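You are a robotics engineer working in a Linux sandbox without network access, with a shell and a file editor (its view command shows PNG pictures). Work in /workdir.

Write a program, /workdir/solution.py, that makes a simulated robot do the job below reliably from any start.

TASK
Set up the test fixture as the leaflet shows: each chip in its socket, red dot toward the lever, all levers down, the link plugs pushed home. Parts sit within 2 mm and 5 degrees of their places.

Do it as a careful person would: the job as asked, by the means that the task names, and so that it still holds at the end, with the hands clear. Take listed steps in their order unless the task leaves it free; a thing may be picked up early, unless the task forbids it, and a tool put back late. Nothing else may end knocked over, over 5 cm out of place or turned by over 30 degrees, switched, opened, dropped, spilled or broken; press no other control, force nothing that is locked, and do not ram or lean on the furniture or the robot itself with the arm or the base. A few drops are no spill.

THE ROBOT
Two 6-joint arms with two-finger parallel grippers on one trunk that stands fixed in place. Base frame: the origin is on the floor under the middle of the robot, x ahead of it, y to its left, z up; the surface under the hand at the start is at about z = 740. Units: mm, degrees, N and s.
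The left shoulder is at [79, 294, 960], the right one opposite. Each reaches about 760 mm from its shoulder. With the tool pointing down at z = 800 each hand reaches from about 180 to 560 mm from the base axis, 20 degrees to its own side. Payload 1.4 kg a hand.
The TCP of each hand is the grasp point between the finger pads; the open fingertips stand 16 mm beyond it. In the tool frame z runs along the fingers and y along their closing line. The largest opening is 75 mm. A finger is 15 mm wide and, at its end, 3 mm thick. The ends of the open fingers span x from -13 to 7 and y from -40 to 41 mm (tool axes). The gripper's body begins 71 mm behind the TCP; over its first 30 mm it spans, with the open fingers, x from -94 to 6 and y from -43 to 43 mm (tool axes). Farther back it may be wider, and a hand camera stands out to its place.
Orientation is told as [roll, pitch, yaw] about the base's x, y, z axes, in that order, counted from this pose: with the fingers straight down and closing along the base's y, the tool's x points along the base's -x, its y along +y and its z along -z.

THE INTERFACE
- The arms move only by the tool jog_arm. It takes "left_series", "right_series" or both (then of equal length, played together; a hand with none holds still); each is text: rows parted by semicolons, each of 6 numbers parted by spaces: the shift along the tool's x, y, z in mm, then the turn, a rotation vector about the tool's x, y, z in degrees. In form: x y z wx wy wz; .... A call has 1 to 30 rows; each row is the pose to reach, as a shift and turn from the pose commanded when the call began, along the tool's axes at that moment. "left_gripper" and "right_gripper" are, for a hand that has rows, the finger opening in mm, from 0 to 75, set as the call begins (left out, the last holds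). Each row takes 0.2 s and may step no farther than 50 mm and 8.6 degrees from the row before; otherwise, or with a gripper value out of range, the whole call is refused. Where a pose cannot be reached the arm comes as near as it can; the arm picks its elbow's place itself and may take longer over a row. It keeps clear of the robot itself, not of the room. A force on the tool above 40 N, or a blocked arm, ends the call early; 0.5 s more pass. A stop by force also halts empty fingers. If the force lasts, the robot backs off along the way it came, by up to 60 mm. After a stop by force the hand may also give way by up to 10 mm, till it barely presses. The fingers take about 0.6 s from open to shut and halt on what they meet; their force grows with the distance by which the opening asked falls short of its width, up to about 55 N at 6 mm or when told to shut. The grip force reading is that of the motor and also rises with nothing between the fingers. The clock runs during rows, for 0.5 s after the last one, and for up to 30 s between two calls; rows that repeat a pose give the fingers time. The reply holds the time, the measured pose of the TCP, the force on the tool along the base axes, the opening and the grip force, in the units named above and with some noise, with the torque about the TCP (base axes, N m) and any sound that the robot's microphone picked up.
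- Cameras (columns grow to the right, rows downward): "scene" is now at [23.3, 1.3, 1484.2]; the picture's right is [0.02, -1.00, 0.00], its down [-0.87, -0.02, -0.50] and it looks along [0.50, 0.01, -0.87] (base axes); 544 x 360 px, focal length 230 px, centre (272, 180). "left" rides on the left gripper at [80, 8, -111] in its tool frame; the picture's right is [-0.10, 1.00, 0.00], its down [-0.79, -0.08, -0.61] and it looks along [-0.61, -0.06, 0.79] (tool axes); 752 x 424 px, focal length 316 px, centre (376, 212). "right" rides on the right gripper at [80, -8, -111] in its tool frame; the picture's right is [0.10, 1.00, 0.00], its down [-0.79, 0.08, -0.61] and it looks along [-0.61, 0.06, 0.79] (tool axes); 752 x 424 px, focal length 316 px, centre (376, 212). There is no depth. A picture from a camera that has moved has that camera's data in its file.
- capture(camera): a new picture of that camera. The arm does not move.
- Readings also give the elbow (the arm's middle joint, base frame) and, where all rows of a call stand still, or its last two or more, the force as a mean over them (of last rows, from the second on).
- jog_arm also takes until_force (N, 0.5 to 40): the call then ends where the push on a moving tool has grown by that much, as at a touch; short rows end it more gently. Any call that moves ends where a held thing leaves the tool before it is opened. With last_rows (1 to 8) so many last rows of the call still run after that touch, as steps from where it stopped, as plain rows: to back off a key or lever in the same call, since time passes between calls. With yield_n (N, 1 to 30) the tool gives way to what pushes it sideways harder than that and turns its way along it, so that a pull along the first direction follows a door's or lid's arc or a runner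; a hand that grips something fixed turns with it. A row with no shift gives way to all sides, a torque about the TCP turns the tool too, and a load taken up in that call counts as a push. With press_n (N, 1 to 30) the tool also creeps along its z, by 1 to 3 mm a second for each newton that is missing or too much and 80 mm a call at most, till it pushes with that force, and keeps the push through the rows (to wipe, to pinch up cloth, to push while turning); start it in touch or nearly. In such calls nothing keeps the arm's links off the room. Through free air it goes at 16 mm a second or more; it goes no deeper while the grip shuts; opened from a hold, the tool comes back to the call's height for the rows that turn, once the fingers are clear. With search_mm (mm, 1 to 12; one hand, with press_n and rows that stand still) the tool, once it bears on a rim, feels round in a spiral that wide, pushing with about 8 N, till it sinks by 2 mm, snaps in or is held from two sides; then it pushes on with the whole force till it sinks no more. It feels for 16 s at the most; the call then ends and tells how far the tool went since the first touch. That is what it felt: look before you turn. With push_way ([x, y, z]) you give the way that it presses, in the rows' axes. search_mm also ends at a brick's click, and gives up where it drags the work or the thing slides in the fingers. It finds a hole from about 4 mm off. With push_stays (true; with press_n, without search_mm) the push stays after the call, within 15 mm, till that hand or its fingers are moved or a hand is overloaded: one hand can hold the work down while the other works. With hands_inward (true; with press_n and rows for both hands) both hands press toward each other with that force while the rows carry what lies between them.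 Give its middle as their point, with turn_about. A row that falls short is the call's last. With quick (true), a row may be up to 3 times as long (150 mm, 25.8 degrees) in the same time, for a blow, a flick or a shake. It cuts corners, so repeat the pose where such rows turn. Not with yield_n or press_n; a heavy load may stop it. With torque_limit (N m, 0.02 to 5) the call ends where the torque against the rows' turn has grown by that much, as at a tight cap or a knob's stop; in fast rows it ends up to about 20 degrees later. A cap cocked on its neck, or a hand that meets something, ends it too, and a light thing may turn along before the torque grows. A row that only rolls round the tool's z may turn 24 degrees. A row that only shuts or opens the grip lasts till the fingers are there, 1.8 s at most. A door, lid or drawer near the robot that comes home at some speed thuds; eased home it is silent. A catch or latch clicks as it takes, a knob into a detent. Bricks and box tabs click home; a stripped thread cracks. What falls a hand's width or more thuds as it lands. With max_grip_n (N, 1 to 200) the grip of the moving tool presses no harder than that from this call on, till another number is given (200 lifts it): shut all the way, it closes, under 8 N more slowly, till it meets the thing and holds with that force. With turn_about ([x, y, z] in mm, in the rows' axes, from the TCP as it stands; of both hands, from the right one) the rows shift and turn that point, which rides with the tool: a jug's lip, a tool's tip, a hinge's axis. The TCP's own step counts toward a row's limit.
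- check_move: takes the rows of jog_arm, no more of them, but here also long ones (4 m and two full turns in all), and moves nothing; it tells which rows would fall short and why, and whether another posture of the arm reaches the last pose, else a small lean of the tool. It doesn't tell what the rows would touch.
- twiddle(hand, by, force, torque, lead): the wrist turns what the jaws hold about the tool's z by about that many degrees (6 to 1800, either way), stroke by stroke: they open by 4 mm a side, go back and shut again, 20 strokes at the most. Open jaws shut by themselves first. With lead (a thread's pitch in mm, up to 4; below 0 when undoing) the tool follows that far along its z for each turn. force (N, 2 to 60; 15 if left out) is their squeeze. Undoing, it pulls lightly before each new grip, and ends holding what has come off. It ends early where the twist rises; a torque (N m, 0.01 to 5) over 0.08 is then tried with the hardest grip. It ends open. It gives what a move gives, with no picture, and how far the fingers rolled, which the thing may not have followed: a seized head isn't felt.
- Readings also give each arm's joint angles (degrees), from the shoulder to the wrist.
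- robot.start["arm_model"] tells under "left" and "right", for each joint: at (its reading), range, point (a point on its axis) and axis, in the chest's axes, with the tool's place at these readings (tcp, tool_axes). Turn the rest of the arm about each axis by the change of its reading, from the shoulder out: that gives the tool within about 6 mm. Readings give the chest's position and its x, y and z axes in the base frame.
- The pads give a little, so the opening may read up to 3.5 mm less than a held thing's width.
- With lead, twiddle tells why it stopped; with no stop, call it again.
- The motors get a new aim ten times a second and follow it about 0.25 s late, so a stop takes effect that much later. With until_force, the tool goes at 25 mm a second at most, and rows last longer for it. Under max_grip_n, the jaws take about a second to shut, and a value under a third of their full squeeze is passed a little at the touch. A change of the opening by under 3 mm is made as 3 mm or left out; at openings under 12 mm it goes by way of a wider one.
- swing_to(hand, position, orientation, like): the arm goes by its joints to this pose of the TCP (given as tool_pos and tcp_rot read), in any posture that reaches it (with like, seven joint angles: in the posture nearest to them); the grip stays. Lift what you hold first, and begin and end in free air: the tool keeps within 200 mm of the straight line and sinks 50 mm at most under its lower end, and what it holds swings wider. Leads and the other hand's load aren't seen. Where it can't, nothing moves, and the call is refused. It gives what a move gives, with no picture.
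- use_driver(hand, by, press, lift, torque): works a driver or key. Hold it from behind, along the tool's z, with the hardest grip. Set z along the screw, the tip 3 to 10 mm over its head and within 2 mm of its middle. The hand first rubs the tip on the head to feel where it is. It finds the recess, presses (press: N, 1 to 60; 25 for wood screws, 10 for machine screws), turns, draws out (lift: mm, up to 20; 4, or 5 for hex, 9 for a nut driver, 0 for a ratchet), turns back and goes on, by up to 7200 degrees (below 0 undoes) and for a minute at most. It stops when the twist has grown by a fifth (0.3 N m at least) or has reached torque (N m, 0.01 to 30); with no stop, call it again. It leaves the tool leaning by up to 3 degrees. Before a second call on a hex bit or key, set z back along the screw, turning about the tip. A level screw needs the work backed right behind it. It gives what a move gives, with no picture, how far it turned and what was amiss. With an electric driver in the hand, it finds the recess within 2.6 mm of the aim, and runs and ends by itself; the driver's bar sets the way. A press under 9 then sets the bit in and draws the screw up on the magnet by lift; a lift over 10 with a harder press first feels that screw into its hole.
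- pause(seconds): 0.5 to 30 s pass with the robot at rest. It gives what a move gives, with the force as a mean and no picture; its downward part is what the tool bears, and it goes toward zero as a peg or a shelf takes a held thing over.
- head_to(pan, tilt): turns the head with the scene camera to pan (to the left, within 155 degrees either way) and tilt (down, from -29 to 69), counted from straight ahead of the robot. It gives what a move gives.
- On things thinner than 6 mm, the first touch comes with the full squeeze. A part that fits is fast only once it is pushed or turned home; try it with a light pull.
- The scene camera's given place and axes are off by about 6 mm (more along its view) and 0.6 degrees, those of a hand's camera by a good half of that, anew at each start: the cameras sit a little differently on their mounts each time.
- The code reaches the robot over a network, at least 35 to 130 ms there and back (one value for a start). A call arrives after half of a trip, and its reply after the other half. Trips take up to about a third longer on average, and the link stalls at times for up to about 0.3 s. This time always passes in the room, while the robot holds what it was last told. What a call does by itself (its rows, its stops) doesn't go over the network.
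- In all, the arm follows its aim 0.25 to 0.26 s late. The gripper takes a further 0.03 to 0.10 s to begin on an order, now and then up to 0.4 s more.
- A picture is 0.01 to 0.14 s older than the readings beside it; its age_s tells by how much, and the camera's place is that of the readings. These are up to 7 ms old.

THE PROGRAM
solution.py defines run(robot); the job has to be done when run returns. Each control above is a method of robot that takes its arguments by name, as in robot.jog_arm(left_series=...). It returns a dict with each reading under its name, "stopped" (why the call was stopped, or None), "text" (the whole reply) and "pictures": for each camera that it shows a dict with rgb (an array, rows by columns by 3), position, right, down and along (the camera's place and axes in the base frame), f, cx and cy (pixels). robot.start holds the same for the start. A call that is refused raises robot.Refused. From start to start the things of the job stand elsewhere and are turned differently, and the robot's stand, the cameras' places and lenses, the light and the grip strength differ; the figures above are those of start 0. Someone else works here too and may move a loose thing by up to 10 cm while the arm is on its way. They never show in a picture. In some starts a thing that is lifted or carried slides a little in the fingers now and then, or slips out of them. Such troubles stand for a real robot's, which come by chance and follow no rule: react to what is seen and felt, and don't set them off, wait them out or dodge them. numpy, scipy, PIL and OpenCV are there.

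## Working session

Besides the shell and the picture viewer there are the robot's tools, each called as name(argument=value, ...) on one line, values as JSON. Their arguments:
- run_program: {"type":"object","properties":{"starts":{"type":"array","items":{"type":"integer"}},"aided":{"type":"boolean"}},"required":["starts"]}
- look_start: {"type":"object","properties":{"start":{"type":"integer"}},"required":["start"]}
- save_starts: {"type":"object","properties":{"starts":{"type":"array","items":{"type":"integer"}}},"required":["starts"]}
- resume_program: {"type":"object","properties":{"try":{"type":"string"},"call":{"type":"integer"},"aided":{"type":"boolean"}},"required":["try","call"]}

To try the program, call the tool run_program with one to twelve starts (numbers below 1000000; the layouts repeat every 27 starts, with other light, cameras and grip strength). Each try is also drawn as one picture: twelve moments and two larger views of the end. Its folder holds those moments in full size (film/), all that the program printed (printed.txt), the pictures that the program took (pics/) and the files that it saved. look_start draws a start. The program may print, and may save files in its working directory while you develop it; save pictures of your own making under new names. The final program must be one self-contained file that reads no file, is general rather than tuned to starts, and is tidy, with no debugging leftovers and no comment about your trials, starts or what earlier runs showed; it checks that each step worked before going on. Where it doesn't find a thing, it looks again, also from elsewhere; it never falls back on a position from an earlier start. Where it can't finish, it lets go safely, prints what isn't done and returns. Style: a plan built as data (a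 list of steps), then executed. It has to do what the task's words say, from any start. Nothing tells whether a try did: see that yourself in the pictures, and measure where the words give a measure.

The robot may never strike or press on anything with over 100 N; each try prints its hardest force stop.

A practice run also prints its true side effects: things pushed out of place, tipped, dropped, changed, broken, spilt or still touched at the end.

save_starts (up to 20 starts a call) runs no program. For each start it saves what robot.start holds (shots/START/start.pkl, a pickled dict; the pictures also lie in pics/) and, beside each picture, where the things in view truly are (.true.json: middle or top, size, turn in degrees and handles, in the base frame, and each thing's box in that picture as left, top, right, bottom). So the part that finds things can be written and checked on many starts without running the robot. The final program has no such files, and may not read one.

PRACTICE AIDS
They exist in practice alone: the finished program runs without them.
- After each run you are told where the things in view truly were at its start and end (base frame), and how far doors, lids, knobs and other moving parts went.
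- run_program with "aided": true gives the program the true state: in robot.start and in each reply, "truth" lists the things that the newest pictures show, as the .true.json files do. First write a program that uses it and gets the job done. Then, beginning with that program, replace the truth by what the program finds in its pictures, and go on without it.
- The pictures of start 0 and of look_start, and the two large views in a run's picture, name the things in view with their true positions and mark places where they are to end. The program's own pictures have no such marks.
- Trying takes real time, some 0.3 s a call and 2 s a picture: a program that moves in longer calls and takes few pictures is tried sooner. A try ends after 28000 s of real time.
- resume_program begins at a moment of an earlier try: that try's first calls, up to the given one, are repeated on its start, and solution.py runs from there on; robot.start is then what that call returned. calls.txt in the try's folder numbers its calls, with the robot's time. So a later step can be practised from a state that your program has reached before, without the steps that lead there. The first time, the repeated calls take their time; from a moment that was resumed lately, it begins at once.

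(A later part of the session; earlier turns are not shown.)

```bash
cd /workdir && cat src/50_bench.py
```

```text
# ---------------------------------------------------------------- the bench: what stands where

CELL, CORNER, CELLS = 2., np.array([-100., -900.]), (560, 900)
VIEW_SPOTS = np.array([(0, -.2), (0, -.45), (.4, -.35), (-.4, -.35), (.75, -.15), (-.75, -.15)])     # clear of the fingers


def cells_of(points):
    return (points[..., 1::-1] - CORNER[::-1]) / CELL


def hand_points(arm, opening):
    """Points spread over the hand, and which of them belong to the fingertips."""
    steps = np.linspace(0, 1, 9)[:, None, None, None]
    solids = gripper_parts(opening) + [carry(arm.mount, CAMERA), np.array([(0, 0, -112), carry(arm.mount, [(0, 0, -12)])[0]])]
    points = np.vstack([(c[:, None] + steps * (c - c[:, None])).reshape(-1, 3) for c in solids])
    corners = np.vstack(solids)
    spacing = np.where(points[:, 2:] > -12, 3., 11.)
    points = np.vstack([corners, points[np.unique(np.floor(points / spacing) + spacing / 100, axis=0, return_index=True)[1]]])
    return points, points[:, 2] > -12


class Heights:
    """How high things stand all over the table."""

    def __init__(self, ground):
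        self.tight = ground
        self.wide = None

    def add(self, X, low, high):
        corners = carry(X, box(low, high))
        hull = cv2.convexHull(np.rint(cells_of(corners) * 16).astype(np.int32))
        (u, v), (w, h) = np.maximum(hull[:, 0].min(0) // 16 - 1, 0), np.ptp(hull[:, 0], axis=0) // 16 + 4
        window = self.tight[v:v + h, u:u + w]
        if window.size:
            patch = cv2.fillConvexPoly(np.zeros_like(window), hull - np.int32([16 * u, 16 * v]), float(corners[:, 2].max()), 8, 4)
            np.maximum(window, patch, out=window)

    def under(self, points):
        return nearest(self.tight, cells_of(points))

    def gaps(self, G, hand):
        """Heights of the fingertips' points, and of the hand's other points, over whatever is below them."""
        if self.wide is None:
            self.wide = cv2.dilate(self.tight, cv2.getStructuringElement(cv2.MORPH_ELLIPSE, (7, 7)))
        points, tips = hand
        P, Q = carry(G, points[tips]), carry(G, points[~tips])
        return P[..., 2] - self.under(P), Q[..., 2] - nearest(self.wide, cells_of(Q))

    def clearance(self, G, hand):
        return np.concatenate(self.gaps(G, hand), -1).min(-1)

    def crowding(self, G, hand):
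        """A cost for how deep the hand at G is in what stands about."""
        tips, rest = self.gaps(G, hand)
        return 8 * (tips < -1).any(-1) + 60 * np.clip(-1 - tips, 0, 10).mean(-1) + 3 * np.clip(4 - rest.min(-1), 0, None)


class Ground:
    """Where the pictures have shown the bare table."""

    def __init__(self):
        self.places = np.dstack([np.moveaxis(np.indices(CELLS), 0, 2) * CELL + CORNER, np.full(CELLS, TABLE)])
        self.bare = np.zeros(CELLS, bool)

    def survey(self, view):
        """Which cells this view shows, and which of them are bare."""
        r, g, b = np.moveaxis(np.log(view.soft + 4), 2, 0)
        bluish = (b - r > .12) & (b - r < .62) & (g - r > .3 * (b - r)) & (g - r < .85 * (b - r)) & (b > 3.6)
        if bluish.any():
            bluish &= b - r > .5 * np.median((b - r)[bluish])
        pixels, way = view.pixels(self.places), self.places - view.camera[:3, 3]
        seen = (nearest(view.open, pixels) > 0) & (norm(way, axis=2) < np.minimum(-2.6 * way[..., 2], 1.9 * view.f))
        return seen, seen & nearest(bluish, pixels)

    def take_in(self, view):
        self.bare |= cv2.morphologyEx(self.survey(view)[1].astype(np.uint8), cv2.MORPH_OPEN, np.ones((3, 3))) > 0

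    def heights(self):
        return np.where(self.bare, TABLE, TABLE + 24).astype(np.float32)


def spot_fixture(view):
    """The fixture's pose in a picture from afar, or None."""
    r, g, b = np.moveaxis(view.soft + 8, 2, 0)
    green = (g > 1.25 * r) & (g > 1.06 * b) & (g > 35)
    fits = []
    for blob in blobs(cv2.morphologyEx(green.astype(np.uint8), cv2.MORPH_CLOSE, np.ones((5, 5))), 300)[:4]:
        (x, y), (a, b), angle = cv2.minAreaRect(view.on_level(blob, BOARD)[:, :2].astype(np.float32))
        if not (120 < min(a, b) < 230 and 230 < max(a, b) < 380):
            continue
        yaw = angle + 90 * (a > b)
        guess = level(x, y, BOARD, yaw + 180 * (abs(wrap(yaw - np.degrees(np.arctan2(y, x)))) > 90))
        tries = grid((15, 3), (36, 3), (6, 1.5))
        poses = guess @ pose(tries * [1, 1, 0], tries * [0, 0, 1])
        best = poses[match(view, in_sight(view, fixture_shape, guess)[::2], poses, 1.).argmax()]
        fits.append(Fit([view], fixture_shape, best, (10, 10, 5, .5, .5, 3), reaches=(3, 2, 2), small=False))
        note('fixture', fits[-1].share, fits[-1].pose[:3, 3], heading(fits[-1].pose))  #dev
    best = max(fits, key=lambda fit: fit.share, default=None)
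    return level(*best.pose[:2, 3], BOARD, heading(best.pose)) if best and best.share > .45 else None


class Bench:
    def __init__(self, robot):
        self.robot = robot
        self.arms = [Arm(robot, side) for side in SIDES]
        self.fixture = None
        self.ground = Ground()
        self.things, self.levers_down = [], set()
        self.lost_at, self.misses = None, []        # where a thing was last lost; grasps that failed

    def loose(self, Kind, colour):
        return [thing for thing in self.things if (type(thing), thing.colour, thing.home) == (Kind, colour, None)]

    def lose(self, thing):
        self.things = [other for other in self.things if other is not thing]
        self.lost_at = thing.pose[:3, 3]

    def on_board(self):
        """Boxes (fixture frame) around the levers and whatever has been put in."""
        boxes = [((-84, y + 8, 0), (-55, y + 18, 12)) if k in self.levers_down else ((-61, y + 8, 0), (-51, y + 18, 37))
                 for k, y in enumerate(STATIONS)]
        for thing in self.things:
            if thing.home is not None:
                corners = carry(inv(self.fixture) @ thing.pose, box(*thing.bounds))
                boxes.append((corners.min(0), corners.max(0)))
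        return boxes

    def heights(self, but=None):
        heights = Heights(self.ground.heights())
        heights.add(self.fixture, (-WALL_X, -WALL_Y, 0), (WALL_X, WALL_Y, 1))
        for low, high in self.on_board() + [((-61, y - 11.5, 0), (5, y + 11.5, SOCKET_TOP)) for y in STATIONS]:
            heights.add(self.fixture, low, high)
        for thing in self.things:
            if thing is not but and thing.home is None:
                heights.add(thing.pose, *thing.bounds)
        return heights

    def unexplained(self, view):
        """The cells where a view shows neither the table nor anything known."""
        unhidden = view.open.copy()
        view.hide(carry(self.fixture, box((-WALL_X - 3, -WALL_Y - 3, TABLE - BOARD), (WALL_X + 3, WALL_Y + 3, 2))))
        for X, bounds in [(self.fixture, bounds) for bounds in self.on_board()] + [(thing.pose, thing.bounds) for thing in self.things]:
            view.hide(carry(X, box(*np.add(bounds, [[-2], [2]]))))
        seen, bare = self.ground.survey(view)
        view.open = unhidden
        return cv2.morphologyEx((seen & ~bare).astype(np.uint8), cv2.MORPH_OPEN, np.ones((3, 3))) > 0

    # ---- getting about

    def above(self, arm, G, rise):
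        """G lifted, and drawn toward the shoulder as far as the reach demands."""
        inward = unit(np.r_[np.array([60, -300 * arm.s]) - G[:2, 3], 0])
        poses = pose(np.arange(0, 60, 3)[:, None] * inward + [0, 0, rise]) @ G
        room = joint_room(arm.joints_for(poses))
        return poses[(room > 0).argmax() if room.max() > 0 else room.argmax()]

    def travel(self, arm, G, grip=None):
        """Go to G over the top of everything, with the other arm out of the way."""
        for other in self.arms:
            if other is not arm and not other.parked:
                self.park(other)
        self.go(arm, G, grip)

    def go(self, arm, G, grip=None):
        points, tips = hand_points(arm, max(arm.opening, grip or 0))
        if arm.load:
            points, tips = np.vstack([points, carry(arm.hold, box(*arm.load.bounds))]), np.r_[tips, np.zeros(8, bool)]
        heights, here = self.heights(arm.load), arm.pose

        def gap(poses):
            return heights.clearance(poses, (points, tips))

        for margin in (25, 45, 70, 100, 140):
            ends = [self.above(arm, X, np.clip(margin - gap(X), 0, margin + 30)) for X in (here, G)]
            a, b = arm.joints_for(np.array(ends))
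            path = a + (b - a) * np.linspace(0, 1, 25)[:, None]
            if min(joint_room(a), joint_room(b)) > -4 and gap(arm.pose_at(path)).min() > 16:
                break
        else:
            raise Trouble(f'the {arm.side} arm finds no clear way')
        moved = arm.pose_at(path)
        length = max(norm(np.diff(moved[:, :3, 3], axis=0), axis=1).sum() / (26 if arm.load else 40), abs(b - a).max() / 7)
        ease = (1 - np.cos(np.linspace(0, np.pi, 3 + int(1.5 * length))[1:])) / 2
        rise, fall = (arm.joints_for(between(A, B, int(norm(A[:3, 3] - B[:3, 3]) / 14) + 1)) for A, B in ((here, ends[0]), (ends[1], G)))
        if arm.lost_track:
            arm.follow(rise)
            arm.swing(a)
            rise = rise[-1:]
        if grip is not None and abs(grip - arm.opening) > 2:
            if len(rise) > 1:
                arm.follow(rise)
            arm.follow(np.vstack([a + (b - a) * ease[:, None], fall]), grip=grip)
        else:
            arm.follow(np.vstack([rise, a + (b - a) * ease[:, None], fall]))
        if abs(b - a).max() > 8:
            arm.touch_up = np.eye(4)

    def park(self, arm):
        self.go(arm, arm.pose_at(PARKED))
        arm.swing(PARKED)

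    def vantage(self, arm, point, distance, elevation=65., aside=0.):
        """Cost and tool pose for a view of a point from about that distance and elevation, and so
        many degrees to the left of the line from the shoulder."""
        toward = np.degrees(np.arctan2(point[1] + 300 * arm.s, point[0] - 60))
        wanted = (spin(2, toward - aside) @ spin(1, elevation))[:3, 0]
        tries = grid((45, 7.5), (100, 12.5))
        turns = pointing(tries[:, 0], toward + tries[:, 1])
        poses, costs = [], []
        for spot in VIEW_SPOTS:
            rays = (turns @ arm.mount)[:, :3, :3] @ unit(np.r_[spot, 1])
            for farther in (1, 1.3):
                poses.append(pose(point - farther * distance * rays - (turns @ arm.mount)[:, :3, 3]) @ turns)
                costs.append(np.degrees(np.arccos(np.clip(rays @ wanted, -1, 1))) / 8 + 2 * norm(spot - VIEW_SPOTS[0])
                             + 5 * (farther - 1) + abs(tries[:, 1]) / 100)
        poses, costs = np.concatenate(poses), np.concatenate(costs)
        costs[~arm.reaches(poses, 4)] = np.inf
        best = np.argsort(costs)[:150]
        costs = np.where(self.heights().clearance(poses[best], hand_points(arm, 75)) > 30, costs[best], np.inf)
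        return costs.min(), poses[best[costs.argmin()]]

    def look_at(self, point, distance, elevation=65., aside=0., arms=None):
        """Take a picture of a point with the arm that gets the best view; None if no arm gets near."""
        options = [(*self.vantage(arm, point, distance, elevation, aside), arm) for arm in arms or self.arms if not arm.load]
        cost, G, arm = min(options, key=lambda option: option[0] + 1.5 * option[2].parked)
        if not np.isfinite(cost):
            return None
        self.travel(arm, G, 75)
        return self.look(arm)

    def survey_front(self, arm):
        """Look for bare table in front of the fixture."""
        for y in (-120, 120):
            cost, G = self.vantage(arm, carry(self.fixture, [(-130, y, TABLE - BOARD)])[0], 260)
            if np.isfinite(cost):
                self.travel(arm, G)
                self.look(arm)

    # ---- finding the fixture

    def scene(self, pan):
        self.robot.head_to(pan=pan, tilt=56)
        picture = self.robot.capture(camera='scene')['pictures']['scene']
        keep('view', 'scene', picture, np.eye(4), camera_of(picture), 0, 0)  #dev
        return View(picture, camera_of(picture))

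    def sight(self, arm, view, pressing=False):
        """Correct the arm's pose, and the view's, by the fixture in this view."""
        boxes, G = self.on_board(), view.camera @ inv(arm.mount)

        def shape(eye):
            return fixture_shape(eye, boxes)

        fit = Fit([view], shape, self.fixture, (3, 3, 3, .4, .4, .4), G, small=False)
        outline = in_sight(view, shape, self.fixture)[::3]
        if fit.share < .8 and len(outline) > 60:
            poses = view.camera @ pose(turn=grid((11, .65), (11, .65), (8, 1.6))) @ inv(view.camera) @ self.fixture
            scores = match(view, outline, poses, 3)
            for _ in range(4):
                start = poses[scores.argmax()]
                fit = max(fit, Fit([view], shape, self.fixture, (15, 15, 15, 5, 5, 5), G, start, small=False), key=lambda f: f.share)
                scores[norm(poses[:, :3, 3] - start[:3, 3], axis=1) < 20] = -99
        note('sight', arm.side, fit.share, fit.count, parts(inv(G) @ self.fixture @ inv(fit.pose) @ G), arm.glow)  #dev
        if fit.share < .72 or fit.count < 90:
            return False
        G, arm.glow = self.fixture @ inv(fit.pose) @ G, fit.glow
        if not pressing:
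            arm.learn(G, fit.information)
        arm.touch_up = G @ inv(arm.model(arm.q, arm.error))
        view.camera = arm.pose @ arm.mount
        return True

    def look(self, arm, pressing=False):
        """A picture from the arm, placed by the fixture where it shows."""
        view = arm.view()
        unhidden = view.open.copy()
        if arm.load:
            view.hide(carry(arm.pose @ arm.hold, box(*np.add(arm.load.bounds, [[-2], [2]]))))
        view.arm, view.placed = arm, self.sight(arm, view, pressing)
        if view.placed:
            self.ground.take_in(view)
        view.open = unhidden
        return view

    def get_bearings(self):
        for arm in self.arms:
            if not arm.find_mount():
                arm.swing(PARKED)
                if not arm.find_mount():
                    raise Trouble(f'the {arm.side} camera does not show its fingers')
            arm.swing(PARKED)
        for pan in (0, 35, -35):
            self.fixture = spot_fixture(self.scene(pan))
            if self.fixture is not None:
                break
        else:
            raise Trouble('the fixture is not in sight')
        for arm in self.arms:
            arm.hub = self.fixture
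            for y, distance, elevation, aside in ((50, 290, 62, 0), (90, 230, 62, -40), (0, 230, 38, 20), (110, 210, 55, 60)):
                self.look_at(carry(self.fixture, [(-10, -arm.s * y, 0)])[0], distance, elevation, aside, [arm])
            if not arm.sightings:
                raise Trouble(f'the {arm.side} camera does not find the fixture')
```

```bash
cd /workdir && cat src/60_handling.py
```

```text
# ---------------------------------------------------------------- finding things

def raised(X, rise):
    return shift(z=rise) @ X


def apart(A, B):
    return norm(A[..., :3, 3] - B[..., :3, 3], axis=-1)


def over_board(bench, point, margin=0.):
    return (abs(carry(inv(bench.fixture), [point])[0, :2]) < [WALL_X + margin, WALL_Y + margin]).all()


def take_stock(bench, view, Kind, on_board=False, colours=None):
    """Enter the loose things of a kind that a view shows on the table, or on the fixture."""
    unhidden = view.open.copy()
    for thing in bench.things:
        if thing.home is not None:
            view.hide(carry(thing.pose, box(*thing.bounds)))
    if not on_board:
        view.hide(carry(bench.fixture, box((-WALL_X, -WALL_Y, TABLE - BOARD), (WALL_X, WALL_Y, 0))))
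    placed = [thing.colour for thing in bench.things if type(thing) is Kind and thing.home is not None]
    colours = colours or [colour for colour, count in Kind.stock.items() if count > placed.count(colour)]
    for seen in Kind.spot(view, colours, BOARD + 12 if on_board else np.mean(Kind.levels)):
        if on_board == over_board(bench, lying(seen)[:3, 3]):
            bench.things = [thing for thing in bench.things if not (
                type(thing) is Kind and thing.home is None and
                (apart(thing.pose, seen.pose) < 14 or Kind.stock[seen.colour] == 1 and thing.colour == seen.colour))] + [seen]
    view.open = unhidden


def search(bench, Kind, colour, near=None):
    """The known loose things of that kind and colour. Looks first near a point, if one is given,
    and then over the table and the fixture, from two sides, till there is one."""
    stops = carry(bench.fixture, patch((-150, 0, 150), (-420, -240, -80, 80, 240, 420), TABLE - BOARD))
    first = carry(bench.fixture, [Kind.likely])[0] if near is None else np.r_[near[:2], TABLE]
    stops = [first] + sorted(stops, key=lambda stop: norm(stop - first))
    for count, (aside, point) in enumerate((aside, point) for aside in (0, 50, -50) for point in stops):
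        if bench.loose(Kind, colour) and (near is None or count):
            return bench.loose(Kind, colour)
        view = bench.look_at(point + [0, 0, 15], 230, 72, aside)
        if view:
            take_stock(bench, view, Kind)
            if over_board(bench, point, 40) and (near is not None or aside):
                take_stock(bench, view, Kind, True)
    raise Trouble(f'no {colour} {Kind.kind} is in sight')


def find_again(bench, view, thing):
    """Bring a lying thing's pose up to date from a view. One view tells its distance poorly,
    so its height is drawn toward that of what it lies on."""
    X = lying(thing)
    height = min(thing.levels, key=lambda z: abs(z - X[2, 3]))
    if slope(X) < 5 and abs(height - X[2, 3]) < 6:
        X = level(*X[:2, 3], height, heading(X))
    for rise, tilt in ((.8 if view.placed else 1.5, .5), (4, 6)):
        fit = Fit([view], thing.shape, X @ thing.flat, (6, 6, rise, tilt, tilt, 4), X)
        note('  again', fit.share, fit.count, parts(inv(X) @ fit.pose @ inv(thing.flat)), fit.pose[:3, 3], view.placed)  #dev
        if fit.share > .72 and fit.count > 30:
            thing.pose = fit.pose
            return
    bench.lose(thing)
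    raise Trouble(f'the {thing.colour} {thing.kind} is not where it was')


def inspect(bench, plug):
    """Look at a plug from two sides: how it lies, and what stands about it."""
    views, point = [], lying(plug)[:3, 3]
    for aside in (45, -45):
        view = bench.look_at(point, 170, 70, aside, [view.arm for view in views])
        if view:
            views.append(view)
            take_stock(bench, view, Plug, over_board(bench, point), [plug.colour])
    if plug in bench.things:
        bench.lose(plug)
        raise Trouble(f'the {plug.colour} plug is not where it was')
    about = norm(bench.ground.places - point, axis=2) < 45
    bench.ground.bare |= about & ~np.any([bench.unexplained(view) for view in views], 0)
    for seen in bench.loose(Plug, plug.colour):
        seen.inspected = norm(lying(seen)[:3, 3] - point) < 20


# ---------------------------------------------------------------- choosing grasps and places

def strain(arm, G, rise=22.):
    """How awkward it is to be at G and to rise from there; infinite out of reach. With the elbow
    nearly straight, small moves are coarse."""
    q = arm.joints_for(G)
    room = np.minimum(joint_room(q), joint_room(arm.joints_for(raised(G, rise))) + 4)
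    return np.where(room > 1, 20 / (np.maximum(room, 1) + 4) + (np.maximum(55 - q[..., 2], 0) / 13) ** 2, np.inf)


def graspable(thing):
    """The thing's pose, set level unless it clearly leans."""
    X = lying(thing)
    return thing.pose if slope(X) > 6 else level(*X[:3, 3], heading(X)) @ thing.flat


class Routes:
    """The ways to bring a thing to its goal: at once, or set down on the table and taken anew."""

    def __init__(self, bench, thing, goal):
        self.bench, self.thing, self.goal = bench, thing, goal
        self.heights = bench.heights(thing)
        self.hands = {arm: hand_points(arm, thing.openings.max()) for arm in bench.arms}
        room = cv2.distanceTransform((self.heights.tight <= TABLE).astype(np.uint8), cv2.DIST_L2, 5) * CELL
        spots = bench.ground.places[::10, ::10][room[::10, ::10] > 38]
        remote = norm(spots - carry(bench.fixture, [(-150, 0, TABLE - BOARD)]), axis=1)
        spots, remote = spots[np.argsort(remote)[:140]], np.sort(remote)[:140]
        self.places = (pose(spots + [0, 0, thing.levels[0] - TABLE])[:, None] @ spin(2, np.arange(0, 360, 15.)) @ thing.flat).reshape(-1, 4, 4)
        self.finals = [(arm, g, cost + self.direct(arm, g)) for arm in bench.arms
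                       for g, cost in zip(thing.grasps[thing.final], thing.grasp_costs[thing.final]) if np.isfinite(self.direct(arm, g))]
        self.next_costs = np.array([strain(arm, self.places @ g) + cost for arm, g, cost in self.finals] + [np.repeat(15 + remote / 20, 24)])
        self.place_costs = 5 + np.repeat(20 / (nearest(room, cells_of(spots)) - 28), 24)

    def direct(self, arm, g):
        return 2 * float(strain(arm, self.goal @ self.thing.arrival(g)))

    def staging(self, arm, g):
        """Cost and pose of the best place on the table for the thing when it is held by the grasp g."""
        own = self.place_costs + strain(arm, self.places @ g)
        best = np.argsort(own + self.next_costs.min(0))[:60]
        costs = self.next_costs[:, best]
        for row, (other, final, _) in enumerate(self.finals):
            costs[row] += self.heights.crowding(self.places[best] @ final, self.hands[other])
        costs = own[best] + costs.min(0) + self.heights.crowding(self.places[best] @ g, self.hands[arm])
        return (costs.min(), self.places[best[costs.argmin()]]) if len(best) else (np.inf, None)

    def choose(self):
        """Cost, arm and number of the best grasp for the thing where it lies."""
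        thing, options = self.thing, []
        poses = graspable(thing) @ thing.grasps
        for arm in self.bench.arms:
            costs = strain(arm, poses) + thing.grasp_costs
            for G in self.bench.misses:
                costs += 4 * (norm(parts(inv(G) @ poses), axis=1) < 15)
            for opening in np.unique(thing.openings):
                some = (thing.openings == opening) & np.isfinite(costs)
                if some.any():
                    costs[some] += self.heights.crowding(poses[some], hand_points(arm, opening))
            for k in set(np.argsort(costs)[:4]) | set(np.flatnonzero(thing.final)):
                if np.isfinite(costs[k]):
                    onward = self.direct(arm, thing.grasps[k]) if thing.final[k] else np.inf
                    options.append((costs[k] + (onward if np.isfinite(onward) else self.staging(arm, thing.grasps[k])[0]), arm, k))
        return min(options, key=lambda option: option[0], default=(np.inf, None, None))


# ---------------------------------------------------------------- taking and setting down

SIGHT_LINE = shift(*PAD) @ spin(1, -33.5)       # at the pads, z along the camera's ray to them


def take(bench, arm, thing, k):
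    """Close in on a thing by eye, grip it with the grasp k and lift it."""
    g, planned = thing.grasps[k], thing.pose
    bench.travel(arm, raised(graspable(thing) @ g, thing.hover + 15), thing.openings[k])
    for _ in range(4):
        find_again(bench, bench.look(arm), thing)
        if apart(thing.pose, planned) > 15 or norm(parts(inv(planned) @ thing.pose)[3:]) > 14:
            raise Trouble(f'the {thing.colour} {thing.kind} has been moved')
        G = graspable(thing) @ g
        if apart(raised(G, thing.hover), arm.pose) < 2.5:
            break
        arm.glide(raised(G, thing.hover), 8)
    bench.misses.append(G)
    arm.glide(G, 4)
    arm.settle(G, within=thing.care, tries=3)
    keep('mark', 'grasp'); arm.view()  #dev
    arm.grip(0, thing.squeeze, 6)
    note('  gripped', arm.opening)  #dev
    arm.load, arm.grasp, arm.hold = thing, k, inv(arm.pose) @ thing.pose
    arm.glide(bench.above(arm, arm.pose, 22), 5)
    check_hold(bench, arm, bench.look(arm))
    bench.misses.pop()


def squared(hold):
    """A hold as the pads' squeeze makes it: square to them and midway between them."""
    across = hold[:3, 1] * np.sign(hold[1, 1])
    X = shift(*hold[:3, 3] * [1, 0, 1]) @ pose(turn=np.degrees(np.arccos(min(across[1], 1))) * unit(np.cross(across, [0, 1, 0])))
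    return X @ shift(*-hold[:3, 3]) @ hold


def unhidden(bench, thing, X):
    """The thing's shape, without what the fixture hides of it at about the pose X."""
    M = inv(bench.fixture) @ X

    def shape(eye):
        rows = thing.shape(eye)
        return rows[~behind(carry(M, [eye])[0], carry(M, rows[:, :3]), (-WALL_X, -WALL_Y, -40), (WALL_X, WALL_Y, 1))]
    return shape


def check_hold(bench, arm, view):
    """Measure how the load sits in the fingers. The picture tells little along the camera's ray."""
    thing, G = arm.load, arm.pose
    if arm.opening < .55 * thing.width:
        raise Trouble(f'the {thing.colour} {thing.kind} is not in the hand')
    square = abs(arm.opening - thing.width + 1) < 2.2 and abs(arm.hold[1, 1]) > .7
    guess, about = G @ (squared(arm.hold) if square else arm.hold), G @ SIGHT_LINE
    doubt, shape = (3, .7, .4, 1, thing.turn_doubt, 1) if square else (4, 3, 3, 6, 6, 6), unhidden(bench, thing, guess)
    fit, outline = Fit([view], shape, guess, doubt, about), in_sight(view, shape, guess)
    if fit.share < .6 and len(outline):
        tries = grid((10, 2), (4, 4), (45, 5))
        poses = about @ pose(tries[:, [0, 0, 1]] * [1, 0, 1], tries[:, 2:] * [0, 1, 0]) @ inv(about) @ guess
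        slid = poses[(match(view, outline, poses, 1.2) - .15 * norm(tries * [1, 1, .3], axis=1)).argmax()]
        other = Fit([view], shape, slid, np.maximum(doubt, 2), about, reaches=(5, 4, 3, 2))
        fit = other if other.share > .75 and other.count > 1.2 * fit.count else fit
    note('  hold', fit.share, fit.count, parts(inv(about) @ fit.pose @ inv(guess) @ about), arm.opening, 'pad', carry(inv(fit.pose) @ G, [PAD])[0], slope(inv(fit.pose) @ G @ DOWN))  #dev
    arm.hold = inv(G) @ (fit.pose if fit.share > .45 else guess)
    thing.pose = G @ arm.hold


def let_go(bench, arm, opening):
    thing = arm.load
    thing.pose, arm.load = arm.pose @ arm.hold, None
    arm.grip(opening)
    arm.glide(bench.above(arm, arm.pose, thing.hover + 12), 5)


def table_grasp(arm):
    """The grasp that rests the load on the table with the hand tilted as when it took it."""
    thing = arm.load
    G = thing.flat @ thing.grasps[arm.grasp]
    X = G @ arm.hold
    lowest = min(carry(X, box(*thing.bounds))[:, 2].min(), carry(G, patch((-5.3, 6), (-20, 20), TIP[2]))[:, 2].min())
    X = X @ inv(thing.flat)
    return inv(level(*X[:2, 3], lowest + thing.levels[0] - TABLE, heading(X)) @ thing.flat) @ G


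def set_down(bench, arm, goal):
    """Lay the load on a bare spot from which it can go on to its goal."""
    thing = arm.load
    for _ in range(4):
        cost, place = Routes(bench, thing, goal).staging(arm, table_grasp(arm))
        if not np.isfinite(cost):
            bench.survey_front(arm)
            continue
        note('stage', cost, place[:3, 3], heading(place @ inv(thing.flat)))  #dev
        bench.travel(arm, raised(place @ table_grasp(arm), 24))
        view = bench.look(arm)
        check_hold(bench, arm, view)
        taken = bench.unexplained(view) & (norm(bench.ground.places - (place @ inv(thing.flat))[:3, 3], axis=2) < 36)
        note('  taken', taken.sum())  #dev
        if taken.sum() < 25:
            arm.glide(raised(place @ table_grasp(arm), 4), 6)
            arm.glide(raised(place @ table_grasp(arm), -1.5), 2)
            let_go(bench, arm, arm.opening + 12)
            thing.pose = place
            return find_again(bench, bench.look(arm), thing)
        bench.ground.bare &= ~taken
    raise Trouble(f'there is no room to set the {thing.colour} {thing.kind} down')


def recover(bench):
    """After a trouble: lift the hand that was at work, and see whether it still holds its load."""
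    for arm in bench.arms:
        try:
            if not arm.parked:
                arm.glide(bench.above(arm, arm.pose, 20), 6)
            if arm.load:
                check_hold(bench, arm, bench.look(arm))
        except Trouble:
            if arm.load and arm.opening < .55 * arm.load.width:
                arm.load.pose = arm.pose @ arm.hold
                bench.lose(arm.load)
                arm.load = None


def pick_up(bench, Kind, colour, goal):
    """Take a thing of that kind and colour by the best route to the goal; gives the arm that has it."""
    near, bench.lost_at = bench.lost_at, None
    things = search(bench, Kind, colour, near)
    if Kind is Plug and not things[0].inspected:
        inspect(bench, things[0])
        things = search(bench, Kind, colour)
    options = [(*Routes(bench, thing, goal).choose(), thing) for thing in things]
    cost, arm, k, thing = min(options, key=lambda option: option[0] - 20 * over_board(bench, option[3].pose[:3, 3]))
    note('route', colour, cost, arm and arm.side, k, lying(thing)[:3, 3], heading(lying(thing)))  #dev
    if not np.isfinite(cost):
        bench.lose(thing)
        raise Trouble(f'no hand reaches the {colour} {Kind.kind}')
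    take(bench, arm, thing, k)
    return arm


def bring(bench, Kind, colour, goal, put_in):
    """Bring a thing to its goal, over the table where need be. put_in(arm) tells whether it is there."""
    trouble, refusals = Trouble(f'the {colour} {Kind.kind} does not go in'), 0
    for _ in range(7):
        try:
            arm = next((arm for arm in bench.arms if arm.load), None) or pick_up(bench, Kind, colour, goal)
            thing = arm.load
            if refusals < 2 and Kind.final[arm.grasp] and np.isfinite(strain(arm, goal @ Kind.arrival(inv(arm.hold)))):
                refusals += 1
                if put_in(arm):
                    return
            else:
                refusals = 0
                set_down(bench, arm, goal)
        except Trouble as error:
            note('TROUBLE', error)  #dev
            trouble = error
            recover(bench)
    raise trouble
```

```bash
cd /workdir && cat src/70_chips.py src/75_levers.py src/80_plugs.py exp/p1.py dev/rec.py build.py dev/o.sh
```

```text
# ---------------------------------------------------------------- chips

SEAT_Z = 15.5       # the top of a seated chip over the board


def seat_of(bench, station):
    return bench.fixture @ shift(SOCKET_X, STATIONS[station], SEAT_Z)


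def chip_is_seated(bench, arm, chip, station):
    """Judge from two views whether a chip lies flat in its socket; brings its pose up to date."""
    seat, views = seat_of(bench, station), [bench.look(arm)]
    aside = bench.above(arm, shift(0, -90 * arm.s, 0) @ arm.pose, 40)
    bench.travel(arm, aside)
    views.append(bench.look(arm))
    fit = max((Fit(views, chip.shape, X, (5, 5, 5, 5, 5, 5)) for X in (seat, chip.pose)), key=lambda fit: fit.share * fit.count)
    miss = parts(inv(seat) @ fit.pose)
    note('  seated', fit.share, fit.count, miss, [view.placed for view in views])  #dev
    if fit.share < .6 or fit.count < 50:
        bench.lose(chip)
        raise Trouble(f'the {chip.colour} chip is not on socket {station + 1}')
    chip.pose = fit.pose
    return (abs(miss) < [1.9, 1.9, 1.1, 6, 1.9, 3.5]).all()


def seat_chip(bench, arm, station):
    """Lower a chip nose first and a little short into its socket, slide it ahead and let go."""
    chip, seat = arm.load, seat_of(bench, station)
    over = seat @ shift(-1, 0, 7) @ spin(1, 2.5)
    bench.travel(arm, raised(over, 17) @ inv(arm.hold))
    check_hold(bench, arm, bench.look(arm))
    for _ in range(3):
        arm.glide(over @ inv(arm.hold), 5)
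        for _ in range(4):
            check_hold(bench, arm, bench.look(arm))
            miss = parts(inv(over) @ chip.pose)
            note('  over', miss)  #dev
            if (abs(miss) < [1, .55, 2, 3, 2.5, .7]).all():
                break
            arm.settle(over, arm.hold, .45, 4, (.6, 1, .3, .2, .25, .7))
        arm.nudge((0, 0, -(inv(seat) @ chip.pose)[2, 3] - 1.5), 5)
        check_hold(bench, arm, bench.look(arm, True))
        miss = parts(inv(seat) @ chip.pose)
        note('  down', miss, arm.force)  #dev
        if abs(miss[1]) + .44 * abs(miss[5]) < 1.6:
            break
        arm.glide(raised(arm.pose, 9), 4)
    arm.nudge(seat[:3, :3] @ [np.clip(1.5 - miss[0], 1, 4), 0, -1], 4)
    check_hold(bench, arm, bench.look(arm, True))  #dev
    note('  ahead', parts(inv(seat) @ chip.pose), arm.force)  #dev
    let_go(bench, arm, 25)
    if chip_is_seated(bench, arm, chip, station):
        chip.home = station
    return chip.home is not None


def put_chip(bench, station, colour):
    bring(bench, Chip, colour, seat_of(bench, station), lambda arm: seat_chip(bench, arm, station))


# ---------------------------------------------------------------- levers
# Lever frame: the pivot, z along the lever.

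KNOB_OUT, KNOB_RADIUS, KNOB_STRETCH = 22.3, 3.6, 2.4


def lever_at(bench, station, angle):
    return bench.fixture @ shift(-56, STATIONS[station] + 13.5, 7.4) @ spin(1, -angle)


def knob_shape(eye):
    ray = unit(np.array([0, 0, KNOB_OUT]) - eye)
    across, a = unit(np.cross(ray, [0, 0, 1.])), (np.arange(16)[:, None] + .5) * np.pi / 8
    outward = np.cos(a) * across + np.sin(a) * np.cross(ray, across)
    points = KNOB_RADIUS * outward + (KNOB_OUT + KNOB_STRETCH * np.sign(outward[:, 2:])) * [0, 0, 1]
    return np.c_[points, np.cross(outward, ray), np.tile(unit(np.array([1, .3, .6])), (16, 1))]


def lever_angle(bench, view, station):
    """How far a lever has been turned down, or None where the view doesn't show it."""
    angles = np.arange(-2, 96, 1.)
    poses = lever_at(bench, station, angles)
    outlines = np.array([np.c_[carry(X, rows[:, :3]), rows[:, 3:6] @ X[:3, :3].T, rows[:, 6:]]
                         for X in poses for rows in [knob_shape((inv(X) @ view.camera)[:3, 3])]]).reshape(-1, 9)
    target, inward, weight, _ = trace(view, np.eye(4), outlines, 2)
    miss = ((view.pixels(outlines[:, :3]) - target) * inward).sum(1)
    scores = (weight * np.exp(-miss ** 2) * view.sees(outlines[:, :3])).reshape(len(angles), -1).mean(1)
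    note('  lever', station, angles[scores.argmax()], scores.max(), np.sort(scores[abs(angles - angles[scores.argmax()]) > 8])[-1])  #dev
    return angles[scores.argmax()] if scores.max() > .4 else None


KNOB_GRIP = np.array([0, 0, 12.])       # where the knob sits between the pads


def at_knob(bench, station, angle, pitch):
    knob = carry(lever_at(bench, station, angle), [(0, 0, KNOB_OUT)])[0]
    return level(*knob, heading(bench.fixture)) @ spin(1, pitch) @ DOWN @ shift(*-KNOB_GRIP)


def close_lever(bench, station):
    """Take a lever by its knob and bear on it along its arc, harder and harder till it turns."""
    angle, force = 0., 5.
    for attempt in range(5):
        options = [(float(strain(arm, np.array([at_knob(bench, station, a, pitch) for a in (0, 90)])).max()) + abs(pitch + 15) / 15, arm, pitch)
                   for arm in bench.arms for pitch in (-5, -15, -25, -35)]
        cost, arm, pitch = min(options, key=lambda option: option[0] + option[1].parked)
        try:
            bench.travel(arm, raised(at_knob(bench, station, angle, pitch), 24), 18)
            seen = lever_angle(bench, bench.look(arm), station)
            if seen is not None and seen >= 87:
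                bench.levers_down.add(station)
                return
            angle = angle if seen is None else seen
            G = at_knob(bench, station, angle, pitch)
            arm.glide(G, 6)
            bench.look(arm)
            arm.settle(G, within=.8, tries=3)
            arm.grip(0, 30, 6)
            note('  knob', arm.side, pitch, arm.opening)  #dev
            stalls = 0
            while stalls < 2 and force < 32 and arm.opening > 3:
                arm.lean(at_knob(bench, station, angle, pitch), -force * lever_at(bench, station, min(angle + 10, 90))[:3, 0], KNOB_GRIP, 2)
                knob = carry(inv(lever_at(bench, station, 0)) @ arm.pose, [KNOB_GRIP])[0]
                now = np.degrees(np.arctan2(-knob[0], knob[2]))
                note('  turn', force, now, knob, arm.force)  #dev
                if now < angle + 3:
                    force += 2
                stalls += now > 88
                angle = float(np.clip(now, angle, 90))
            arm.lean(arm.pose, np.zeros(3), KNOB_GRIP, 4)
            arm.grip(15)
            arm.glide(raised(arm.pose, 24), 6)
        except Trouble as error:
            note('TROUBLE', error)  #dev
            arm.grip(15)
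            recover(bench)
        force = max(5., force - 6)
    raise Trouble(f'lever {station + 1} does not stay down')


# ---------------------------------------------------------------- plugs
# A plug is taken from the table nearly crosswise to the fingers. It is turned in them against the
# fixture's far wall, so that the camera sees pins and jack as it goes in.

PIN_TIPS = np.array([0, 0, -PIN_LENGTH])
PIN_RADIUS, HOOK_PITCH = 1.9, -45.


def jack_of(bench, station):
    return bench.fixture @ shift(JACK_X, STATIONS[station], .4)


def pin_angle(hold):
    """Degrees from the fingers' direction to that of the held plug's pins, toward the camera."""
    return np.degrees(np.arctan2(-hold[..., 0, 2], -hold[..., 2, 2]))


def turned(hold, degrees):
    """The hold(s) after the pins have swung toward the fingers' direction."""
    return shift(*PAD) @ spin(1, -np.asarray(degrees)) @ shift(*-PAD) @ hold


def pivot_plug(bench, arm, wanted):
    """Hook the pins of a lightly held plug behind the wall and draw the hand back till they stand
    at the wanted angle. That angle follows from where the hand is while they touch the wall."""
    def hooked(y, gap, rise):
        G = bench.fixture @ pointing(HOOK_PITCH)
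        return shift(*carry(bench.fixture, [(WALL_X + gap, y, rise)])[0] - carry(G @ arm.hold, [PIN_TIPS])[0]) @ G

    hand, heights, back = hand_points(arm, 30), bench.heights(arm.load), -bench.fixture[:3, 0]
    y = min(np.arange(-120, 121, 15.), key=lambda y: strain(arm, hooked(y, 9, -8)) + heights.crowding(hooked(y, -8, -8), hand))
    bench.travel(arm, hooked(y, 9, 14))
    check_hold(bench, arm, bench.look(arm))
    arm.glide(hooked(y, 8, -7.5), 6)
    arm.grip(0, Plug.squeeze, 1)
    swings, way = np.arange(0, 70, .5), 8 - PIN_RADIUS + .4 * (pin_angle(arm.hold) - wanted)
    for _ in range(12):
        sunk = carry(inv(bench.fixture) @ arm.pose @ arm.hold, [PIN_TIPS])[0, 2] + 8
        arm.nudge(way * back - [0, 0, np.clip(sunk - np.clip(sunk, -2, 2), -2, 2)], 2 + int(way / 3))
        view = bench.look(arm, True)
        pins = carry(inv(bench.fixture) @ arm.pose @ turned(arm.hold, swings), patch([0], [0], 0) + np.arange(-15, 0, .5)[:, None] * [0, 0, 1])
        arm.hold = turned(arm.hold, swings[((pins[..., 0] > WALL_X + PIN_RADIUS) | (pins[..., 2] > -2)).all(1).argmax()])
        check_hold(bench, arm, view)
        note('  pivot', way, pin_angle(arm.hold), carry(inv(bench.fixture) @ arm.load.pose, [PIN_TIPS])[0], arm.force)  #dev
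        way = np.clip(.45 * (pin_angle(arm.hold) - wanted) + 1, 0, 9)
        if pin_angle(arm.hold) < wanted + 3:
            break
    arm.glide(shift(*-5 * back) @ arm.pose, 3)
    arm.grip(0, 40, 3)
    arm.glide(raised(arm.pose, 24), 6)


def find_holes(bench, arm, jack):
    """Lower the pins into the mouths of the jack's holes. Where they meet the board instead,
    that tells how far they are from the camera."""
    plug, tips = arm.load, shift(*PIN_TIPS)
    over = raised(jack, 3)
    bench.travel(arm, raised(over, 14) @ inv(arm.hold @ tips))
    check_hold(bench, arm, bench.look(arm))
    for attempt in range(5):
        arm.glide(over @ inv(arm.hold @ tips), 5)
        for _ in range(4):
            check_hold(bench, arm, bench.look(arm))
            miss = parts(inv(over) @ plug.pose @ tips)
            note('  over', miss)  #dev
            if (abs(miss) < [.7, .55, 1.5, 2, 4, 1.5]).all():
                break
            arm.settle(over, arm.hold @ tips, .45, 4, (1, 1, .4, .3, .15, .3))
        arm.nudge((0, 0, -miss[2] - 13), 6)
        view = bench.look(arm, True)
        check_hold(bench, arm, view)
        at = carry(inv(jack) @ plug.pose, [PIN_TIPS])[0]
        note('  touch', at, arm.force)  #dev
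        if at[2] < -2.6:
            return
        ray = unit(carry(plug.pose, [PIN_TIPS])[0] - view.camera[:3, 3])
        arm.hold = inv(arm.pose) @ shift(*ray * np.clip(-at[2] / ray[2], -3, 3)) @ plug.pose
        arm.glide(raised(arm.pose, 6), 3)
    raise Trouble(f'the {plug.colour} plug does not find its holes')


def push_home(bench, arm, jack):
    """Bear straight down on a held plug whose pins are in the holes, harder till it is home."""
    plug = arm.load
    for force in np.arange(6, 34, 3.):
        height = (inv(jack) @ plug.pose)[2, 3]
        arm.lean(raised(jack, height) @ inv(arm.hold), np.array([0, 0, -force]), carry(arm.hold, [(0, 0, 16)])[0], 3)
        check_hold(bench, arm, bench.look(arm, True))
        miss = parts(inv(jack) @ plug.pose)
        note('  push', force, miss, carry(inv(jack) @ plug.pose, [PIN_TIPS])[0], arm.force)  #dev
        if miss[2] < 1.5 and height < 1.5:
            break
    arm.lean(arm.pose, np.zeros(3), PAD, 4)


def insert_plug(bench, arm, station):
    plug, jack = arm.load, jack_of(bench, station)
    if pin_angle(arm.hold) > 48:
        pivot_plug(bench, arm, -PLUG_PITCH)
    find_holes(bench, arm, jack)
    push_home(bench, arm, jack)
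    let_go(bench, arm, 40)
    fit = Fit([bench.look(arm)], unhidden(bench, plug, plug.pose), raised(jack, (inv(jack) @ plug.pose)[2, 3]), (.3, .5, 5, 1, 1, 1))
    note('  home', fit.share, fit.count, parts(inv(jack) @ fit.pose))  #dev
    plug.home, plug.pose = station, fit.pose
    return True


def put_plug(bench, station, colour):
    bring(bench, Plug, colour, jack_of(bench, station), lambda arm: insert_plug(bench, arm, station))


def run(robot):
    b = Bench(robot); b.get_bearings(); keep('fixture', b.fixture)
    for k, c in ((5, 'white'), (0, 'red')):
        try:
            put_plug(b, k, c)
        except Trouble as t: print(t)
    keep('ground', b.ground.bare)
    for arm in b.arms: b.park(arm)
import pickle, time, traceback
np.set_printoptions(precision=2, suppress=True, linewidth=200)
OUT = open('out.txt', 'w')
LOG = []
def note(*a):
    print('[%d]' % Recorder.calls, *[round(float(x), 2) if isinstance(x, (float, np.floating)) else x for x in a], file=OUT, flush=True)
def keep(*a):
    LOG.append((Recorder.calls,) + a)
class Recorder:
    calls = 0
    def __init__(s, robot):
        s.robot = robot; s.start = robot.start; s.Refused = robot.Refused; s.truth = None
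    def __getattr__(s, name):
        def call(**kw):
            d = getattr(s.robot, name)(**kw); Recorder.calls += 1
            if d.get('truth'): s.truth = d['truth']
            keep('call', name, kw, {k: v for k, v in d.items() if k != 'pictures'})
            return d
        return call
def recorded(main):
    def run(robot):
        try:
            main(Recorder(robot))
        except Exception:
            print(traceback.format_exc()[-300:]); note(traceback.format_exc())
        finally:
            pickle.dump(LOG, open('log.pkl', 'wb'))
    return run
import cProfile, pstats, io
_recorded = recorded
def recorded(main):
    inner = _recorded(main)
    def run(robot):
        prof = cProfile.Profile(time.process_time); prof.runcall(inner, robot)
        text = io.StringIO(); pstats.Stats(prof, stream=text).sort_stats('cumtime').print_stats('solution', 32)
        open('profile.txt', 'w').write(text.getvalue())
    return run
import sys, glob, re
arg = sys.argv[1] if len(sys.argv) > 1 else None
src = ''.join(open(f).read() for f in sorted(glob.glob('/workdir/src/*.py')))
if arg == 'final':
    out = ''.join(l for l in src.splitlines(True) if not l.rstrip().endswith('#dev'))
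else:
    out = src + '\n' + open('/workdir/dev/rec.py').read() + '\n' + (open(arg).read() if arg else '') + '\nrun = recorded(run)\n'
open('/workdir/solution.py', 'w').write(out)
open('/workdir/dev/lib.py', 'w').write(src + '\nnp.set_printoptions(precision=2, suppress=True, linewidth=200)\ndef note(*a): pass\ndef keep(*a): pass\n')
compile(out, 'solution.py', 'exec'); print('built', len(out.splitlines()), 'lines')
#!/bin/bash
# o.sh RUN a b [exclude-regex]
awk -F'[][]' -v a=$2 -v b=$3 '$2>=a && $2<=b' /workdir/runs/$1/out.txt | grep -v "${4:-sight\|settled}" | sed 's/  */ /g; s/\[ /[/g' | cut -c1-150
```

```bash
cd /workdir && ls runs | tail -8 && head -50 runs/018_start27/profile.txt | cut -c1-150
```

```text
014_start1
014_start2
015_start3
016_start3
017_start0
017_start4
018_start27
018_start4
         21342267 function calls (21332824 primitive calls) in 41.856 seconds

   Ordered by: cumulative time
   List reduced from 679 to 162 due to restriction <'solution'>
   List reduced from 162 to 32 due to restriction <32>

   ncalls  tottime  percall  cumtime  percall filename:lineno(function)
        1    0.000    0.000   41.859   41.859 solution.py:1680(run)
        1    0.000    0.000   41.717   41.717 solution.py:1698(run)
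        2    0.000    0.000   39.307   19.653 solution.py:1655(put_plug)
        2    0.000    0.000   39.307   19.653 solution.py:1386(bring)
        5    0.000    0.000   23.519    4.704 solution.py:1656(<lambda>)
        5    0.000    0.000   23.519    4.704 solution.py:1642(insert_plug)
      160    0.006    0.000   20.110    0.126 solution.py:1066(look)
        5    0.005    0.001   19.106    3.821 solution.py:1599(find_holes)
        4    0.000    0.000   13.598    3.399 solution.py:1369(pick_up)
      452    0.237    0.001   12.437    0.028 solution.py:291(__init__)
      160    0.020    0.000   10.770    0.067 solution.py:1040(sight)
     1782    0.263    0.000    9.006    0.005 solution.py:411(shape)
     2402    0.023    0.000    8.951    0.004 solution.py:237(in_sight)
        9    0.005    0.001    8.757    0.973 solution.py:1113(take_stock)
        9    0.041    0.005    8.749    0.972 solution.py:545(spot)
    49896    0.399    0.000    8.289    0.000 solution.py:406(rim)
        6    0.000    0.000    7.159    1.193 solution.py:1131(search)
      154    0.790    0.005    6.664    0.043 solution.py:858(survey)
      147    0.108    0.001    6.560    0.045 solution.py:868(take_in)
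      131    0.009    0.000    6.346    0.048 solution.py:1293(check_hold)
      105    0.009    0.000    5.265    0.050 solution.py:662(learn)
    12064    0.042    0.000    5.118    0.000 solution.py:639(model)
    14566    0.079    0.000    5.070    0.000 solution.py:636(bend)
      458    0.675    0.001    5.045    0.011 solution.py:249(match)
    54104    0.730    0.000    4.914    0.000 solution.py:205(edge)
     8857    0.103    0.000    4.877    0.001 solution.py:671(misses)
    14566    1.124    0.000    4.709    0.000 solution.py:111(gravity_torques)
      863    0.007    0.000    4.510    0.005 solution.py:1287(shape)
     4464    0.053    0.000    3.673    0.001 solution.py:157(pixels)
    31623    1.170    0.000    3.604    0.000 solution.py:81(link_frames)
       17    0.000    0.000    3.510    0.206 solution.py:1015(look_at)
        2    0.003    0.002    3.277    1.638 solution.py:1165(inspect)
```

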